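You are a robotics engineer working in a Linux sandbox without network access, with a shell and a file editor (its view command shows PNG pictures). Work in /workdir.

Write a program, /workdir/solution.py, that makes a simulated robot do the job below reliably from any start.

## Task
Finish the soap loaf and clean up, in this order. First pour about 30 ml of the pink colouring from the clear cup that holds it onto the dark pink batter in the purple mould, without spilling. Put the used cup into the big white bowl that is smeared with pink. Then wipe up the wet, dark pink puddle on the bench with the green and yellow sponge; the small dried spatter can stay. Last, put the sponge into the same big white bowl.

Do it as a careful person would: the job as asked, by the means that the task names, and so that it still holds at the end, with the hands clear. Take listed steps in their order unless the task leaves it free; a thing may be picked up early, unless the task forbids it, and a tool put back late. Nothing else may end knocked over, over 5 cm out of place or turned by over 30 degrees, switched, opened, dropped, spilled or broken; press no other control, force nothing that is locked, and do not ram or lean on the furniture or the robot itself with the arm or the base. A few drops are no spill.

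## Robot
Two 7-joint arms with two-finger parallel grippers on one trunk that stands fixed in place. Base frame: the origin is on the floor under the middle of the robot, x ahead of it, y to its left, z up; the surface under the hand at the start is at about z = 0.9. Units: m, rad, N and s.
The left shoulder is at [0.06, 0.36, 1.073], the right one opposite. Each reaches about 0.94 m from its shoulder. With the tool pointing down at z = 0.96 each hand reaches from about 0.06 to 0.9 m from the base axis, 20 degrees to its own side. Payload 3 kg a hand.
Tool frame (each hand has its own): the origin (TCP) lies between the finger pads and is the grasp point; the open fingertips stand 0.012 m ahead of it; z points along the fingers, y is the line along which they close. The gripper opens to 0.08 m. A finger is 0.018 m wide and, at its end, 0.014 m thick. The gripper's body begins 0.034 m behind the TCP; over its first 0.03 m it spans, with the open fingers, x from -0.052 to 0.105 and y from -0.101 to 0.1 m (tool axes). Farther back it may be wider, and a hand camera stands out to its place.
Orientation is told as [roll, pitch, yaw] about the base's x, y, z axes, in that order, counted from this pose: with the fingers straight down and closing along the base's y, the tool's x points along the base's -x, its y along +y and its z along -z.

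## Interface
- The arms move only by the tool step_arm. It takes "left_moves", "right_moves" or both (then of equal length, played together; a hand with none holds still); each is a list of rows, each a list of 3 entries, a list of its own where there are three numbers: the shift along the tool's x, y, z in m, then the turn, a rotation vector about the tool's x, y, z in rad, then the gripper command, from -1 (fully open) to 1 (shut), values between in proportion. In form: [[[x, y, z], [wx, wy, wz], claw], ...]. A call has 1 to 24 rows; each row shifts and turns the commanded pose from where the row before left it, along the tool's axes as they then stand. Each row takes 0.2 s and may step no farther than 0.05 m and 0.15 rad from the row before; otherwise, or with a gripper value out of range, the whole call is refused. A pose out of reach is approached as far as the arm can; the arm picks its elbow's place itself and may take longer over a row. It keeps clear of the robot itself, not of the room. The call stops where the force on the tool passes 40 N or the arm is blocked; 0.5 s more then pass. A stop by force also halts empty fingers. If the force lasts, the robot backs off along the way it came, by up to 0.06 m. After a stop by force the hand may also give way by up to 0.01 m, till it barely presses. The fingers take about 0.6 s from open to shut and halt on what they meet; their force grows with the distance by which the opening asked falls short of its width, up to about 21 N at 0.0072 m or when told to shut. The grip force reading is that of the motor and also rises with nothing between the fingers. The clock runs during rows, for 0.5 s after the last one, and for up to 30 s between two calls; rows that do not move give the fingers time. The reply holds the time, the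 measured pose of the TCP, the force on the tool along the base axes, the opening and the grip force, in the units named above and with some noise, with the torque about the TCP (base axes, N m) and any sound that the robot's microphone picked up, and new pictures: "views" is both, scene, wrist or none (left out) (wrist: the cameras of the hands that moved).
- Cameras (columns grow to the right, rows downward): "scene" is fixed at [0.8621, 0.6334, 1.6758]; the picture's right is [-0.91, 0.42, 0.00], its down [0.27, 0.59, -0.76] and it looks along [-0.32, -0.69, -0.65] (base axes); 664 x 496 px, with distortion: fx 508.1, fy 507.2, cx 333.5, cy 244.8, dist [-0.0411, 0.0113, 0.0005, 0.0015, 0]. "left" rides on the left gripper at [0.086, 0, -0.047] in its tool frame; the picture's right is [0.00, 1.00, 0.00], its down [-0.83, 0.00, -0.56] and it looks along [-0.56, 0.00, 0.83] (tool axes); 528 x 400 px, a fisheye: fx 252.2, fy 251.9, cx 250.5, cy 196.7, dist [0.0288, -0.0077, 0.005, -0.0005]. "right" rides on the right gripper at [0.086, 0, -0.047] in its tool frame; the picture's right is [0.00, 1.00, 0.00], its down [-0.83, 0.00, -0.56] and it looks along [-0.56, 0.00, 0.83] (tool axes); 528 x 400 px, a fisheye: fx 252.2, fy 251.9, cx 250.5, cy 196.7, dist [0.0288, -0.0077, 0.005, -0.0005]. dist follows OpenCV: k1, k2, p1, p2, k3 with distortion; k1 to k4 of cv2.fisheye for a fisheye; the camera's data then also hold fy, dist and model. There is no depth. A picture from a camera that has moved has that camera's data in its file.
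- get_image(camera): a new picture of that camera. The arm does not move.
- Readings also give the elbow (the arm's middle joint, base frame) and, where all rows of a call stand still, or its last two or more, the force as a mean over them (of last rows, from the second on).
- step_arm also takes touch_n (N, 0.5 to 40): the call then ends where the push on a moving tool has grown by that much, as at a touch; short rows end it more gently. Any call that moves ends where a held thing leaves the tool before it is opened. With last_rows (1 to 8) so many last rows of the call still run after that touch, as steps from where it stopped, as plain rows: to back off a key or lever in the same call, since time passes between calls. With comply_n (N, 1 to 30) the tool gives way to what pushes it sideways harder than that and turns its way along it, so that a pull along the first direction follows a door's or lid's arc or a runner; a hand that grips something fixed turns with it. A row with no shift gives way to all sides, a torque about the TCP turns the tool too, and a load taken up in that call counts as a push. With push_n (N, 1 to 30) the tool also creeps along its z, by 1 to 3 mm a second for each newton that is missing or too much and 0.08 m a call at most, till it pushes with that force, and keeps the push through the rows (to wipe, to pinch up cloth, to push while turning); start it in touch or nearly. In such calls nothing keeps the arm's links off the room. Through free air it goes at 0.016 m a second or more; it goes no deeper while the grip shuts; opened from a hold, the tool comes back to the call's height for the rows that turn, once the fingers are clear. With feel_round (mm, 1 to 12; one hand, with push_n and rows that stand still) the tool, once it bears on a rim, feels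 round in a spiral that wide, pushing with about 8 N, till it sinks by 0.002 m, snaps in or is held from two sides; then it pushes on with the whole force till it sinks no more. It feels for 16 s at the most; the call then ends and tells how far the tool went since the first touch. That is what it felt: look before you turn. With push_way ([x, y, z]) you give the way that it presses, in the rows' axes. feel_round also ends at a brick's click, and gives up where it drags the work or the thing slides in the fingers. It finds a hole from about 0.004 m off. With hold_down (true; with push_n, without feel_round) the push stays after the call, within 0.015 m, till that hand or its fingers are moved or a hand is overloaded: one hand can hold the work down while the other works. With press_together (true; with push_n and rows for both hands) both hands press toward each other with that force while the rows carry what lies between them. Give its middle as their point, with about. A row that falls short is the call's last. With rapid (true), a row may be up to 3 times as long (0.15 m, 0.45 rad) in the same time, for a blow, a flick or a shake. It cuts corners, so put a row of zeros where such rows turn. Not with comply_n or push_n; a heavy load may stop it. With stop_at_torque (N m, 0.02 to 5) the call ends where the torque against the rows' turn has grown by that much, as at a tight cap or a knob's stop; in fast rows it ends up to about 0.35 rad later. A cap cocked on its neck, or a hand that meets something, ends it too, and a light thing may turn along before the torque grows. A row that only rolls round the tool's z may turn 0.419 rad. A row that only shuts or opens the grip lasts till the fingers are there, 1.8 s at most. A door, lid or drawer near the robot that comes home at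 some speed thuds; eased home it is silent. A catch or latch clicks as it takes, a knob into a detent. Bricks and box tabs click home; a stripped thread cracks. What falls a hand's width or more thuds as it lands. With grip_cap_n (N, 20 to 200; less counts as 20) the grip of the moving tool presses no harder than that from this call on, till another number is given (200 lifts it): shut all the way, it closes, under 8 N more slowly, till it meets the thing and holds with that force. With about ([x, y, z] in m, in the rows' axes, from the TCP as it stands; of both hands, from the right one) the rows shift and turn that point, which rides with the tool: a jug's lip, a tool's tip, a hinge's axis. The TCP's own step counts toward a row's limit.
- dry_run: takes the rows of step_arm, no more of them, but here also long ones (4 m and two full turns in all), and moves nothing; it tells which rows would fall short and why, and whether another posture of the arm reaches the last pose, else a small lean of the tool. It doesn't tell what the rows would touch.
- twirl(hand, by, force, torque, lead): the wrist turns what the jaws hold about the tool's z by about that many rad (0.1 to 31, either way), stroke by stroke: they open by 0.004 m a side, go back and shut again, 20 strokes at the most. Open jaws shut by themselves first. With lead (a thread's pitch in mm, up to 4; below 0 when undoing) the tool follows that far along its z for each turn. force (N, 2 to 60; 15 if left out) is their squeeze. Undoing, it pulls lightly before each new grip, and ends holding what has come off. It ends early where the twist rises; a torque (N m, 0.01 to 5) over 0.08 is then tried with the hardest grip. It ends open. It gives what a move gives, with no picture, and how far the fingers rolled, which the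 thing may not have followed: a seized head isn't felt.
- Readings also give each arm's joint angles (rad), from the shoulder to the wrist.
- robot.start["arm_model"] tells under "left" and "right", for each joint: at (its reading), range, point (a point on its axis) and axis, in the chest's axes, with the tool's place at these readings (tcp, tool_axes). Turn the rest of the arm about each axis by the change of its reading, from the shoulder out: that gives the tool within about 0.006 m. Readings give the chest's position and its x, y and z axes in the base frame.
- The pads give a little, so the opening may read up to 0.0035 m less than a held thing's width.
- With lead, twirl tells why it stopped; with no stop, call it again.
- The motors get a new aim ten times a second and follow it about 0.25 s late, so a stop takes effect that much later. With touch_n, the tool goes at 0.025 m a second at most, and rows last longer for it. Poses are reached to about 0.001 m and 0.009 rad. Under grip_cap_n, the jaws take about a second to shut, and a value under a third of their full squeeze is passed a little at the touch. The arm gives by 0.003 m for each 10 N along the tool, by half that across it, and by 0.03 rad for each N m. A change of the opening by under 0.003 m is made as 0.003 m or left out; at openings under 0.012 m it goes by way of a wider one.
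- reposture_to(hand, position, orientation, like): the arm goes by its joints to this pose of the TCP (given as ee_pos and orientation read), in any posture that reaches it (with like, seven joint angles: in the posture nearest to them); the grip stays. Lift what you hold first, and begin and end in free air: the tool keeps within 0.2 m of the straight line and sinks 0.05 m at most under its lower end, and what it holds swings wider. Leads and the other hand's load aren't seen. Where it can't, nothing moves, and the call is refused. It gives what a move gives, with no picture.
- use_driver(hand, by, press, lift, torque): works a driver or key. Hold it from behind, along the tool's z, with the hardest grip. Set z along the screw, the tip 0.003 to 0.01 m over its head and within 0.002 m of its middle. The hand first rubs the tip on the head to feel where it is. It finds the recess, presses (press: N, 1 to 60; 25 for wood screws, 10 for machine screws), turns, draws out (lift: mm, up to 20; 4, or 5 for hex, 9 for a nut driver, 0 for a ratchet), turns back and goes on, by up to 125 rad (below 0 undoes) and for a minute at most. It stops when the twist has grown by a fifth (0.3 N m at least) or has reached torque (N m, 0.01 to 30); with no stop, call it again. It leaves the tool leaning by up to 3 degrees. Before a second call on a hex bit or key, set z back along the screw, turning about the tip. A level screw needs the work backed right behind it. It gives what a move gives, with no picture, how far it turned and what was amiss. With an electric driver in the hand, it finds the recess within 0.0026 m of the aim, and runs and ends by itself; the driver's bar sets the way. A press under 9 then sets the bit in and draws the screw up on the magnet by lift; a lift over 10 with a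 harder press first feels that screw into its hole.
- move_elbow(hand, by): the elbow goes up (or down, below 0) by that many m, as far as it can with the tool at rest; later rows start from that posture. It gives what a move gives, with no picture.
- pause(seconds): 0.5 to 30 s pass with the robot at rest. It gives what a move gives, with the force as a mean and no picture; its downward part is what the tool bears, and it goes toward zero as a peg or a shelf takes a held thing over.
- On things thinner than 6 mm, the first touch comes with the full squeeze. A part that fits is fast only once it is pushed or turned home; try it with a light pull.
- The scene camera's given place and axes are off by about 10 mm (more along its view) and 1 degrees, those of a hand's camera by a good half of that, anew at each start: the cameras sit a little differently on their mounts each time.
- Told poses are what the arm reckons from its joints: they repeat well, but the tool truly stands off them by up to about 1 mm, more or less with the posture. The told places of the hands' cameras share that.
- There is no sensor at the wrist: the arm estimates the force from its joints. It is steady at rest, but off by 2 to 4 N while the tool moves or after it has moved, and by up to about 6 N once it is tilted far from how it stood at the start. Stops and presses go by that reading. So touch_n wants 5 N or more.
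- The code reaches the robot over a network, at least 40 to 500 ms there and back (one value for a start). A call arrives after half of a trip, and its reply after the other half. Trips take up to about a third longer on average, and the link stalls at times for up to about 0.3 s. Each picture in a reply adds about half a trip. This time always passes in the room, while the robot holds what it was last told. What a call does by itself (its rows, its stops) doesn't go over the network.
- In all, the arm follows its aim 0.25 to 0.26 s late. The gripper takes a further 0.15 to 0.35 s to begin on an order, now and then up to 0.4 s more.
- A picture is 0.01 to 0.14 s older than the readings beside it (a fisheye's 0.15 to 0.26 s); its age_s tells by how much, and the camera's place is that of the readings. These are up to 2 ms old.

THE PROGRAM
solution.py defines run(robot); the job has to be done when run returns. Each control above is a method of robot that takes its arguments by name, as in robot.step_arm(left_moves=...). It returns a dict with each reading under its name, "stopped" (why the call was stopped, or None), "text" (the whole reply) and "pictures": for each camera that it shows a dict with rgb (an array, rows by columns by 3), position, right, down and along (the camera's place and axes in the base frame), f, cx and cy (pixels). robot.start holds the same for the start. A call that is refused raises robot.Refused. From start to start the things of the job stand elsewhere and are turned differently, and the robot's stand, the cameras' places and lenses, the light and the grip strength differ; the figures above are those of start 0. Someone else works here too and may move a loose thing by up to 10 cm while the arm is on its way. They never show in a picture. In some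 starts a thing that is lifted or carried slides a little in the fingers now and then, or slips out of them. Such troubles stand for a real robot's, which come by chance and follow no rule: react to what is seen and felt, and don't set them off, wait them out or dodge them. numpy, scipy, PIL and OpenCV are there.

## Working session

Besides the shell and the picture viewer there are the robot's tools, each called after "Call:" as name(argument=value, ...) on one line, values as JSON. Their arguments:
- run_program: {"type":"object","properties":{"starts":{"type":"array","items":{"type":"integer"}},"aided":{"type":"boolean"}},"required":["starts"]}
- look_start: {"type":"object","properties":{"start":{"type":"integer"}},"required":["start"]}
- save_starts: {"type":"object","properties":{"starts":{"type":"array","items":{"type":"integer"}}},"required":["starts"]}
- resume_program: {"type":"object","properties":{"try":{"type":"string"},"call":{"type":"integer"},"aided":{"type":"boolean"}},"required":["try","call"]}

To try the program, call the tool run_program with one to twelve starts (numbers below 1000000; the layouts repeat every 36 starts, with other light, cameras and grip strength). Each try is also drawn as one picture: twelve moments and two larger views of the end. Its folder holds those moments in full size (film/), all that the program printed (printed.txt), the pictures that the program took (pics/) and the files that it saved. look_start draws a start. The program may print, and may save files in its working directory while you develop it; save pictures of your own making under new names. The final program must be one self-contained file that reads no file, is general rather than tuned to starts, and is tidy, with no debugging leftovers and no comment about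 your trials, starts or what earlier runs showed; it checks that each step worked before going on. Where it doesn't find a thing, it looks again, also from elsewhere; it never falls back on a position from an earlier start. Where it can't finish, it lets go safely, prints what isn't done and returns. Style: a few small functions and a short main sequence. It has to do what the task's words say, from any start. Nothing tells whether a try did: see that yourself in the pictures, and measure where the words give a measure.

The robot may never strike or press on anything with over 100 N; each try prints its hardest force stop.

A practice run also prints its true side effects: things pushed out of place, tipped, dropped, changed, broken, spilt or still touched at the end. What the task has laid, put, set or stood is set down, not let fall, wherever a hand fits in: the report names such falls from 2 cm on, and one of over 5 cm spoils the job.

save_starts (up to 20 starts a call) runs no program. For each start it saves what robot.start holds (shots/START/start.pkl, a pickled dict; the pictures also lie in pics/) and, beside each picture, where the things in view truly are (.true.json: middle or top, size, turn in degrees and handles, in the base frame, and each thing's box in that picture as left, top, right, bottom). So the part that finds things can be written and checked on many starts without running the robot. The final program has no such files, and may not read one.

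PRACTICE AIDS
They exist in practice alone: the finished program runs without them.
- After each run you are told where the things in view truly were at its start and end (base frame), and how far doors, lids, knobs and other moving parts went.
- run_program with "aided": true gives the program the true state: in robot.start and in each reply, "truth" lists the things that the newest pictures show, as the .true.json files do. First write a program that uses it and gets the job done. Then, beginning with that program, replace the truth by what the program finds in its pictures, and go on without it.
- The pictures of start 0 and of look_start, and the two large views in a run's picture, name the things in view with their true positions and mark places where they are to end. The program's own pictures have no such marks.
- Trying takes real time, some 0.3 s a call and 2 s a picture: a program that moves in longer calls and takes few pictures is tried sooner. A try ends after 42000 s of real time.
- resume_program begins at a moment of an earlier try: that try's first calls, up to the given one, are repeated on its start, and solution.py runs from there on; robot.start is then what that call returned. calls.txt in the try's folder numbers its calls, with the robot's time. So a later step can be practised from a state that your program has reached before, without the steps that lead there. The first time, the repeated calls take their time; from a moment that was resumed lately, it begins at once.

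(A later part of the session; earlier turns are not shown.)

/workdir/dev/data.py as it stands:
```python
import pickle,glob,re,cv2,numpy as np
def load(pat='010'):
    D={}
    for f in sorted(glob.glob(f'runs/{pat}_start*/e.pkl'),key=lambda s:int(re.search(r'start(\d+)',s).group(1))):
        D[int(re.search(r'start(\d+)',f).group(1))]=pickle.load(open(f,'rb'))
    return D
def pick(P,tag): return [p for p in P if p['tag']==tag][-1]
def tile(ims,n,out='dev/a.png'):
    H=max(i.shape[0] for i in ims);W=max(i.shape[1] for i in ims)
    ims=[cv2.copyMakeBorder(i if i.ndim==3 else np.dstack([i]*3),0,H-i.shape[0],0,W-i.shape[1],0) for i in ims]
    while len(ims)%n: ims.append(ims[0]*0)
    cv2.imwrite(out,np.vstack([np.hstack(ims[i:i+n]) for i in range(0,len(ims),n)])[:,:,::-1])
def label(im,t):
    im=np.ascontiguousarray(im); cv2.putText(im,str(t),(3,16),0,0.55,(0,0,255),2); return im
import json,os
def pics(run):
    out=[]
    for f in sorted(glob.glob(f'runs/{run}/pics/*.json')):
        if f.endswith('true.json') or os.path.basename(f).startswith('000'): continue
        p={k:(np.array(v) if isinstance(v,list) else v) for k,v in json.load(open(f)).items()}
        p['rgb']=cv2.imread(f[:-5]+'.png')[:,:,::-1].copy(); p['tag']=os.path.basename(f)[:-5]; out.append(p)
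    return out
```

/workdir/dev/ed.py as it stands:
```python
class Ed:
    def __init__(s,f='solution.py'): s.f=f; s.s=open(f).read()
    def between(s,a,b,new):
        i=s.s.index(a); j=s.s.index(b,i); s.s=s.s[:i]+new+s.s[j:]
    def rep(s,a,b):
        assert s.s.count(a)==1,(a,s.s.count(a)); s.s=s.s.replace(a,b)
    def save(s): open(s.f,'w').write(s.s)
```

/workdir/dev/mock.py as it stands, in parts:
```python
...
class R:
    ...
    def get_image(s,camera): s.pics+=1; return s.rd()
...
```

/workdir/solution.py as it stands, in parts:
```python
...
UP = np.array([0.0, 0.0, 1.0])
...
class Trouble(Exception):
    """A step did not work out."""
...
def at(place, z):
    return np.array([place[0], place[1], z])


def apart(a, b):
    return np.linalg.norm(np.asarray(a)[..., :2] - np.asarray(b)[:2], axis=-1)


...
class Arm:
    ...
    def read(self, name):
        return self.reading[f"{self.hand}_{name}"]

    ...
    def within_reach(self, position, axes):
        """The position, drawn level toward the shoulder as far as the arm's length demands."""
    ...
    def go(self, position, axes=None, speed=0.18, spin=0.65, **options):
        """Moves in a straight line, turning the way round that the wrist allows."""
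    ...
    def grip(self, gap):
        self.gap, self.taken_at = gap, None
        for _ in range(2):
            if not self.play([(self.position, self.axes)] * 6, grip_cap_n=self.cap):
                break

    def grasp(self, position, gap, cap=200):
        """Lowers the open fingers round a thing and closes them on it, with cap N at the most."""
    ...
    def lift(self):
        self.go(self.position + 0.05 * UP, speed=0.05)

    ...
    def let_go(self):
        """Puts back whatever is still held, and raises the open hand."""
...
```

```bash
cd /workdir && cp dev/solution_v5.py solution.py && grep -n "touch\|rest" runs/022_start12/printed.txt | cut -c1-330; cat runs/022_start12/calls.txt | tail -12; grep -l "met something" runs/*/printed.txt; cat dev/mock.py
```

```text
2:touch 6 [ 0.4915 -0.1141  0.9905] stopped in row 1 (right hand): the force on the tool changed by as much as was asked; the commanded pose now lies on the row's line, as far along as the tool got [-0.4, 2.8, -0.3] [0.178, -0.049, 0.339, 2.347, 0.028, 0.841, 0.494]
24:rest [-0.5, 0.8, -2.0]
25:touch 6 [ 0.4908 -0.113   0.9902] stopped in row 1 (right hand): the force on the tool changed by as much as was asked; the commanded pose now lies on the row's line, as far along as the tool got [-0.1, 1.0, 0.8] [0.18, -0.049, 0.339, 2.349, 0.028, 0.84, 0.496]
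47:rest [-0.8, 0.1, 0.5]
48:touch 10 [ 0.4915 -0.1135  0.97  ] None [0.5, 1.7, 0.9] [0.18, -0.01, 0.339, 2.365, 0.014, 0.787, 0.506]
69:rest [0.2, 2.0, 1.5]
58 106.7 s step_arm
59 107.8 s pause
60 108.0 s get_image
61 109.8 s step_arm
62 110.7 s step_arm
63 111.8 s pause
64 113.5 s step_arm
65 114.4 s step_arm
66 115.5 s pause
67 117.6 s step_arm
68 118.7 s step_arm
69 119.9 s pause
runs/021_start12/printed.txt
# flow check with a kinematic stand-in and canned finders
import sys,pickle; sys.path.insert(0,'dev'); sys.path.insert(0,'.')
import numpy as np, solution as S
from scipy.spatial.transform import Rotation as Ro
from data import *
P=load('009')[23]; pic=pick(P,'puddle')
class R:
    class Refused(Exception): pass
    def __init__(s):
        s.p={'left':np.array([.467,.13,1.322]),'right':np.array([.62,-.3,1.29])}; s.R={h:S.frame() for h in s.p}; s.g={h:-1 for h in s.p}; s.t=0; s.n=0; s.pics=0; s.start=s.rd()
    def rd(s):
        d={'stopped':None,'pictures':{h:pic for h in s.p}}; s.n+=1
        for h in s.p:
            d[h+'_ee_pos']=s.p[h].tolist(); d[h+'_orientation']=Ro.from_matrix(s.R[h]@S.frame()).as_euler('xyz').tolist(); d[h+'_gripper_force']=10*(s.g[h]>-0.7); d[h+'_finger_gap']=0.04*(1-s.g[h])
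        return d
    def step_arm(s,left_moves=None,right_moves=None,views=None,**k):
        h='left' if left_moves else 'right'; rows=left_moves or right_moves; assert 1<=len(rows)<=24
        for a,w,g in rows:
            assert np.linalg.norm(a)<=0.05 and np.linalg.norm(w)<=0.15 and -1<=g<=1,(a,w,g)
            s.p[h]=s.p[h]+s.R[h]@a; s.R[h]=s.R[h]@S.turn(w); s.g[h]=g; s.t+=max(0.2,np.linalg.norm(a)/0.025 if 'touch_n' in k else 0)
        s.t+=0.5
        if '-v' in sys.argv: print('%.0f'%s.t,h,s.p[h].round(3),np.round(Ro.from_matrix(s.R[h]@S.frame()).as_euler('xyz'),2),round(g,2),k)
        return s.rd()
    def pause(s,seconds): s.t+=seconds; return s.rd()
    def get_image(s,camera): s.pics+=1; return s.rd()
cup=np.array([.5,-.1,.9302]); lv=iter([.9302,.9195,.9195,.9195]); last=[None]
S.find_mould=lambda v,*a:(np.array([.85,-.05,.98]),-0.07)
S.find_bowl=lambda v,*a:np.array([.75,.14,1.025])
def fc(v,near,*a): last[0]=near; return [(S.at(near,.927),.03),(S.at(near,.978),.037)]
S.find_cup=fc; S.fit_cup=lambda s,m,c:(S.at(last[0],next(lv)),m); S.rim_is_at=lambda *a:True
S.find_sponge=lambda v:(np.array([.4,.1,0]),0.5); S.sponge_in=lambda *a:True
pp=S.pink_patches; S.find_puddle=lambda v,e:pp(v,(.45,0),.3,e)[0]; S.pink_patches=lambda *a:[]
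r=R(); S.run(r); print(r.t,r.n,r.pics)
```

```bash
cd /workdir && python - <<'E'
s=open('dev/solution_v5.py').read()
s+='''

def run(robot):
    arm=Arm(robot,"right")
    def cup():
        r=robot.get_image(camera="right")
        return [t for t in r["truth"] if "cup" in str(t)[:60]]
    p=arm.position.copy()
    print("tcp",p,cup())
    for dy in (0,0.002,-0.002,-0.004):
        arm.go(p+[0,dy,0],speed=0.05)
        arm.go(at(p,0.97)+[0,dy,0],touch_n=6)
        print("dy",dy,arm.position, bool(arm.reading["stopped"]), arm.read("force"), arm.read("ft_torque"))
        arm.go(at(arm.position,1.005),speed=0.1)
        print("   ",cup())
'''
open('solution.py','w').write(s)
E
```

```text
(no output)
```

Call:
resume_program(try="021_start12", call=60, aided=true)

```text
start 12: the program ran to its end; ended at 124 s after 17 calls; force stops 0; side effects: sponge was laid on the spill, not wiped over it; picture: runs/023_start12/film.png
truly, at the start (base frame, m): colour cup middle [0.358, -0.152, 0.939], turned 29.0 degrees; purple soap mould middle [0.843, -0.017, 0.943], turned -94.0 degrees; batter bowl middle [0.747, 0.189, 0.962], turned -96.0 degrees; sponge middle [0.443, 0.229, 0.916]; jar lid middle [0.838, 0.3, 1.047], turned -120.0 degrees; jar lid middle [0.664, -0.285, 0.983], turned -90.0 degrees; bottle cap middle [0.761, -0.255, 1.057], turned 0.0 degrees; blender button middle [0.688, 0.345, 0.953], slid to -0.0 (shut 0.0, open 0.002); jar lid middle [0.675, -0.349, 1.009], turned -90.0 degrees; gold mica jar middle [0.675, -0.349, 0.995], turned -90.0 degrees; stick blender middle [0.649, 0.352, 0.925], turned 79.0 degrees; jar lid middle [0.676, -0.348, 0.973], turned 80.0 degrees; sugar jar middle [0.664, -0.285, 0.943], turned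 -90.0 degrees; thermometer button middle [0.659, 0.427, 0.932], slid to -0.0 (shut 0.0, open 0.002); blender shaft middle [0.92, 0.218, 1.06], turned 168.0 degrees; batter scoop middle [0.728, -0.149, 0.914], turned -1.0 degrees
truly, at the end (base frame, m): colour cup middle [0.492, -0.116, 0.939], turned -141.0 degrees; purple soap mould middle [0.842, -0.016, 0.943], turned -94.0 degrees; batter bowl middle [0.747, 0.189, 0.962], turned -96.0 degrees; sponge middle [0.443, 0.229, 0.916]; batter scoop middle [0.728, -0.149, 0.914], turned -1.0 degrees; jar lid middle [0.664, -0.285, 0.983], turned -90.0 degrees; sugar jar middle [0.664, -0.285, 0.943], turned -90.0 degrees; pink ball tool middle [0.683, -0.175, 0.917], turned 2.0 degrees; red cloth middle [0.756, -0.146, 0.906], its own corners [[0.621, -0.087, 0.902], [0.633, -0.067, 0.902], [0.866, -0.105, 0.947], [0.874, -0.075, 0.902]], 48% lying open; jar lid middle [0.675, -0.349, 1.009], turned -90.0 degrees; gold mica jar middle [0.675, -0.349, 0.995], turned -90.0 degrees; jar lid middle [0.676, -0.348, 0.973], turned 80.0 degrees; umber oxide jar middle [0.676, -0.348, 0.938], turned 80.0 degrees; lotion base bottle middle [0.761, -0.255, 0.981], turned 0.0 degrees; bottle cap middle [0.761, -0.255, 1.057], turned 0.0 degrees; jar lid middle [0.73, -0.307, 0.951], turned -162.0 degrees
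truly, parts that move: blender button slides from 0 (shut) to 2 (open) mm: -0 at the start, -0 to -0 on the way, -0 at the end; thermometer button slides from 0 (shut) to 2 (open) mm: -0 at the start, -0 to -0 on the way, -0 at the end; mister head slides from 0 (shut) to 7 (open) mm: -0 at the start, -0 to -0 on the way, -0 at the end; scoop release wire turns from 0 (shut) to 2 (open) degrees: -0 at the start, -0 to -0 on the way, -0 at the end; pump head slides from 0 (shut) to 7 (open) mm: -0 at the start, -0 to -0 on the way, -0 at the end
tcp [ 0.4915 -0.1135  1.005 ] [{'name': 'colour cup', 'centre': [0.492, -0.116, 0.939], 'size': [0.075, 0.073, 0.078], 'yaw': -141.0, 'tilt': 0, 'foot_top_z': [0.9, 0.978]}]
dy 0 [ 0.4919 -0.1141  0.9904] True [-0.6, 3.0, -0.3] [-0.34, 0.1, 0.07]
    [{'name': 'colour cup', 'centre': [0.492, -0.116, 0.939], 'size': [0.075, 0.073, 0.078], 'yaw': -141.0, 'tilt': 0, 'foot_top_z': [0.9, 0.978]}]
dy 0.002 [ 0.4911 -0.1114  0.9905] True [-0.6, 0.0, 3.2] [-0.16, -0.19, 0.03]
    [{'name': 'colour cup', 'centre': [0.492, -0.116, 0.939], 'size': [0.075, 0.073, 0.078], 'yaw': -141.0, 'tilt': 0, 'foot_top_z': [0.9, 0.978]}]
dy -0.002 [ 0.4915 -0.1155  0.97  ] False [-0.2, 1.9, 0.8] [-0.25, -0.1, 0.07]
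    [{'name': 'colour cup', 'centre': [0.492, -0.116, 0.939], 'size': [0.075, 0.073, 0.078], 'yaw': -141.0, 'tilt': 0, 'foot_top_z': [0.9, 0.978]}]
dy -0.004 [ 0.4915 -0.1175  0.97  ] False [1.5, 2.1, 0.5] [-0.28, 0.03, 0.07]
    [{'name': 'colour cup', 'centre': [0.492, -0.116, 0.939], 'size': [0.075, 0.073, 0.078], 'yaw': -141.0, 'tilt': 0, 'foot_top_z': [0.9, 0.978]}]
```

```bash
cd /workdir && cp dev/solution_v5.py solution.py && cat $(ls -d runs/02[3-9]_start12 | tail -1)/printed.txt | cut -c1-420
```

```text
tcp [ 0.4915 -0.1135  1.005 ] [{'name': 'colour cup', 'centre': [0.492, -0.116, 0.939], 'size': [0.075, 0.073, 0.078], 'yaw': -141.0, 'tilt': 0, 'foot_top_z': [0.9, 0.978]}]
dy 0 [ 0.4919 -0.1141  0.9904] True [-0.6, 3.0, -0.3] [-0.34, 0.1, 0.07]
    [{'name': 'colour cup', 'centre': [0.492, -0.116, 0.939], 'size': [0.075, 0.073, 0.078], 'yaw': -141.0, 'tilt': 0, 'foot_top_z': [0.9, 0.978]}]
dy 0.002 [ 0.4911 -0.1114  0.9905] True [-0.6, 0.0, 3.2] [-0.16, -0.19, 0.03]
    [{'name': 'colour cup', 'centre': [0.492, -0.116, 0.939], 'size': [0.075, 0.073, 0.078], 'yaw': -141.0, 'tilt': 0, 'foot_top_z': [0.9, 0.978]}]
dy -0.002 [ 0.4915 -0.1155  0.97  ] False [-0.2, 1.9, 0.8] [-0.25, -0.1, 0.07]
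    [{'name': 'colour cup', 'centre': [0.492, -0.116, 0.939], 'size': [0.075, 0.073, 0.078], 'yaw': -141.0, 'tilt': 0, 'foot_top_z': [0.9, 0.978]}]
dy -0.004 [ 0.4915 -0.1175  0.97  ] False [1.5, 2.1, 0.5] [-0.28, 0.03, 0.07]
    [{'name': 'colour cup', 'centre': [0.492, -0.116, 0.939], 'size': [0.075, 0.073, 0.078], 'yaw': -141.0, 'tilt': 0, 'foot_top_z': [0.9, 0.978]}]
```

```bash
cd /workdir && cp dev/solution_v5.py solution.py && cat > dev/e60.py <<'E'
from ed import Ed
e=Ed()
e.between('    def grasp(self, position, gap, cap=200):','    def lift(self):','''    def grasp(self, position, gap, cap=200):
        """Lowers the open fingers round a thing and closes them on it, with cap N at the most.

        Where a fingertip lands on the thing, the hand comes down again a little to either side.
        """
        axes = self.axes
        if apart(self.within_reach(position, axes), position) > 0:
            raise Trouble(f"the {self.hand} hand does not reach that far")
        for aside in 0, 0.0025, -0.0025:
            aim = position + aside * axes[:, 1]
            self.go(aim + 0.03 * UP, axes, speed=0.1)
            self.go(aim, touch_n=6)
            if self.position[2] < aim[2] + 0.005:
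                break
        else:
            raise Trouble(f"the {self.hand} hand met something on its way down")
        self.cap = cap
        self.grip(gap)
        self.taken_at = self.position, self.axes

''')
e.rep('''            arm.go(at(cup, 1.005), speed=0.1)
            return arm.grasp(''','''            return arm.grasp(''')
e.rep('''            arm.go(position + 0.025 * UP, speed=0.1)
''','')
e.rep('/ 2, 0, 0.04)','/ 2, 0, 0.025)')
e.rep('''up to four times, letting go safely after each trouble."""
    for _ in range(4):''','''up to six times, letting go safely after each trouble."""
    for _ in range(6):''')
e.save()
E
python dev/e60.py && diff dev/solution_v5.py solution.py; python dev/mock.py && cp solution.py dev/solution_v6.py; python -m pyflakes solution.py; awk 'length>120' solution.py; ls -d runs/*_start* | sed 's/.*_start//' | sort -n | uniq | tr '\n' ' '
```

```text
208,209c208,213
<         """Lowers the open fingers round a thing and closes them on it, with cap N at the most."""
<         if apart(self.within_reach(position, self.axes), position) > 0:
---
>         """Lowers the open fingers round a thing and closes them on it, with cap N at the most.
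> 
>         Where a fingertip lands on the thing, the hand comes down again a little to either side.
>         """
>         axes = self.axes
>         if apart(self.within_reach(position, axes), position) > 0:
211,212c215,221
<         self.go(position, touch_n=6)
<         if self.position[2] > position[2] + 0.005:
---
>         for aside in 0, 0.0025, -0.0025:
>             aim = position + aside * axes[:, 1]
>             self.go(aim + 0.03 * UP, axes, speed=0.1)
>             self.go(aim, touch_n=6)
>             if self.position[2] < aim[2] + 0.005:
>                 break
>         else:
494d502
<             arm.go(at(cup, 1.005), speed=0.1)
613d620
<             arm.go(position + 0.025 * UP, speed=0.1)
664c671
<                 self.allowance += np.clip((aim - tilt_to_keep(volume_below(self.cup[2]))) / 2, 0, 0.04)
---
>                 self.allowance += np.clip((aim - tilt_to_keep(volume_below(self.cup[2]))) / 2, 0, 0.025)
724,725c731,732
<     """Tries a step up to four times, letting go safely after each trouble."""
<     for _ in range(4):
---
>     """Tries a step up to six times, letting go safely after each trouble."""
>     for _ in range(6):
Poured 29.4 ml of 71.9 ml.
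Done.
218.89999999999736 154 27
0 1 2 3 4 5 6 7 8 9 10 11 12 13 14 19 23 40 51 17334 23535 34303 46283 68428 129611 177332 189996 250109 285470 294881 301411 305324 323394 346906 423016 549359 618572 625333 625395 730135 734868 769233 772777 807366 814550 832406 869520 870775 871798 872865 875113 894458 915410 938099 953093 
python3.13: No module named pyflakes
```

```bash
cd /workdir && python - <<'E'
s=open('dev/solution_v6.py').read()
s+='''

def run(robot):
    arm=Arm(robot,"right")
    def cup():
        r=robot.get_image(camera="right")
        return [(t["centre"],t["tilt"]) for t in r["truth"] if "cup" in t["name"]]
    p=arm.position.copy()
    print("tcp",p,cup())
    arm.grasp(at(p,0.97),0.064,20)
    print(arm.position,arm.read("finger_gap"),arm.read("gripper_force"),cup())
    arm.lift()
    print(arm.position,arm.read("finger_gap"),arm.read("gripper_force"),cup())
    arm.let_go()
    print(arm.position,cup())
'''
open('solution.py','w').write(s)
import random
random.seed(60)
print([36*random.randrange(100,27000)+l for l in (33,34,3,11,12,0,5,8,17,22,27,30)])
E
```

```text
[366729, 337966, 685371, 185411, 316920, 274500, 956633, 573956, 554741, 395878, 52191, 938370]
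```

Call:
resume_program(try="021_start12", call=60, aided=true)

```text
start 12: the program ran to its end; ended at 132 s after 18 calls; force stops 0; side effects: sponge was laid on the spill, not wiped over it; picture: runs/024_start12/film.png
truly, at the start (base frame, m): colour cup middle [0.358, -0.152, 0.939], turned 29.0 degrees; purple soap mould middle [0.843, -0.017, 0.943], turned -94.0 degrees; batter bowl middle [0.747, 0.189, 0.962], turned -96.0 degrees; sponge middle [0.443, 0.229, 0.916]; jar lid middle [0.838, 0.3, 1.047], turned -120.0 degrees; jar lid middle [0.664, -0.285, 0.983], turned -90.0 degrees; bottle cap middle [0.761, -0.255, 1.057], turned 0.0 degrees; blender button middle [0.688, 0.345, 0.953], slid to -0.0 (shut 0.0, open 0.002); jar lid middle [0.675, -0.349, 1.009], turned -90.0 degrees; gold mica jar middle [0.675, -0.349, 0.995], turned -90.0 degrees; stick blender middle [0.649, 0.352, 0.925], turned 79.0 degrees; jar lid middle [0.676, -0.348, 0.973], turned 80.0 degrees; sugar jar middle [0.664, -0.285, 0.943], turned -90.0 degrees; thermometer button middle [0.659, 0.427, 0.932], slid to -0.0 (shut 0.0, open 0.002); blender shaft middle [0.92, 0.218, 1.06], turned 168.0 degrees; batter scoop middle [0.728, -0.149, 0.914], turned -1.0 degrees
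truly, at the end (base frame, m): colour cup middle [0.492, -0.117, 0.939], turned -141.0 degrees; purple soap mould middle [0.842, -0.016, 0.943], turned -94.0 degrees; batter bowl middle [0.747, 0.189, 0.962], turned -96.0 degrees; sponge middle [0.443, 0.229, 0.916]; jar lid middle [0.664, -0.285, 0.983], turned -90.0 degrees; batter scoop middle [0.728, -0.149, 0.914], turned -1.0 degrees; bottle cap middle [0.761, -0.255, 1.057], turned 0.0 degrees; sugar jar middle [0.664, -0.285, 0.943], turned -90.0 degrees; jar lid middle [0.675, -0.349, 1.009], turned -90.0 degrees; gold mica jar middle [0.675, -0.349, 0.995], turned -90.0 degrees; pink ball tool middle [0.683, -0.175, 0.917], turned 2.0 degrees; jar lid middle [0.676, -0.348, 0.973], turned 80.0 degrees; lotion base bottle middle [0.761, -0.255, 0.981], turned 0.0 degrees; red cloth middle [0.756, -0.146, 0.906], its own corners [[0.621, -0.087, 0.902], [0.633, -0.067, 0.902], [0.866, -0.105, 0.947], [0.874, -0.075, 0.902]], 48% lying open; batter jug middle [0.365, 0.67, 0.98], turned -70.0 degrees; jar lid middle [0.73, -0.307, 0.951], turned -162.0 degrees
truly, parts that move: blender button slides from 0 (shut) to 2 (open) mm: -0 at the start, -0 to -0 on the way, -0 at the end; thermometer button slides from 0 (shut) to 2 (open) mm: -0 at the start, -0 to -0 on the way, -0 at the end
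tcp [ 0.4914 -0.1137  1.005 ] [([0.492, -0.116, 0.939], 0)]
[ 0.49140996 -0.11619995  0.9699875 ] 0.0708 19.0 [([0.492, -0.117, 0.939], 0)]
[ 0.49140996 -0.11619995  1.0199875 ] 0.0708 18.5 [([0.492, -0.117, 0.989], 0)]
[ 0.4916 -0.1168  1.14  ] [([0.492, -0.117, 0.939], 0)]
```

```bash
cd /workdir && cp dev/solution_v6.py solution.py && d=$(ls -d runs/02[4-9]_start12 | tail -1) && echo $d && cat $d/printed.txt | cut -c1-300; tail -n +60 $d/calls.txt
```

```text
runs/024_start12
tcp [ 0.4914 -0.1137  1.005 ] [([0.492, -0.116, 0.939], 0)]
[ 0.49140996 -0.11619995  0.9699875 ] 0.0708 19.0 [([0.492, -0.117, 0.939], 0)]
[ 0.49140996 -0.11619995  1.0199875 ] 0.0708 18.5 [([0.492, -0.117, 0.989], 0)]
[ 0.4916 -0.1168  1.14  ] [([0.492, -0.117, 0.939], 0)]
60 108.0 s get_image
61 108.3 s get_image
62 109.2 s step_arm
63 110.8 s step_arm
64 111.7 s step_arm
65 113.1 s step_arm
66 114.0 s step_arm
67 115.9 s step_arm
68 118.2 s step_arm
69 118.3 s get_image
70 120.1 s step_arm
71 120.3 s get_image
72 121.6 s step_arm
73 124.0 s step_arm
74 126.2 s step_arm
75 127.9 s step_arm
76 129.8 s step_arm
77 131.5 s step_arm
78 131.7 s get_image
```

```bash
cd /workdir && cmp solution.py dev/solution_v6.py
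```

```text
(no output)
```

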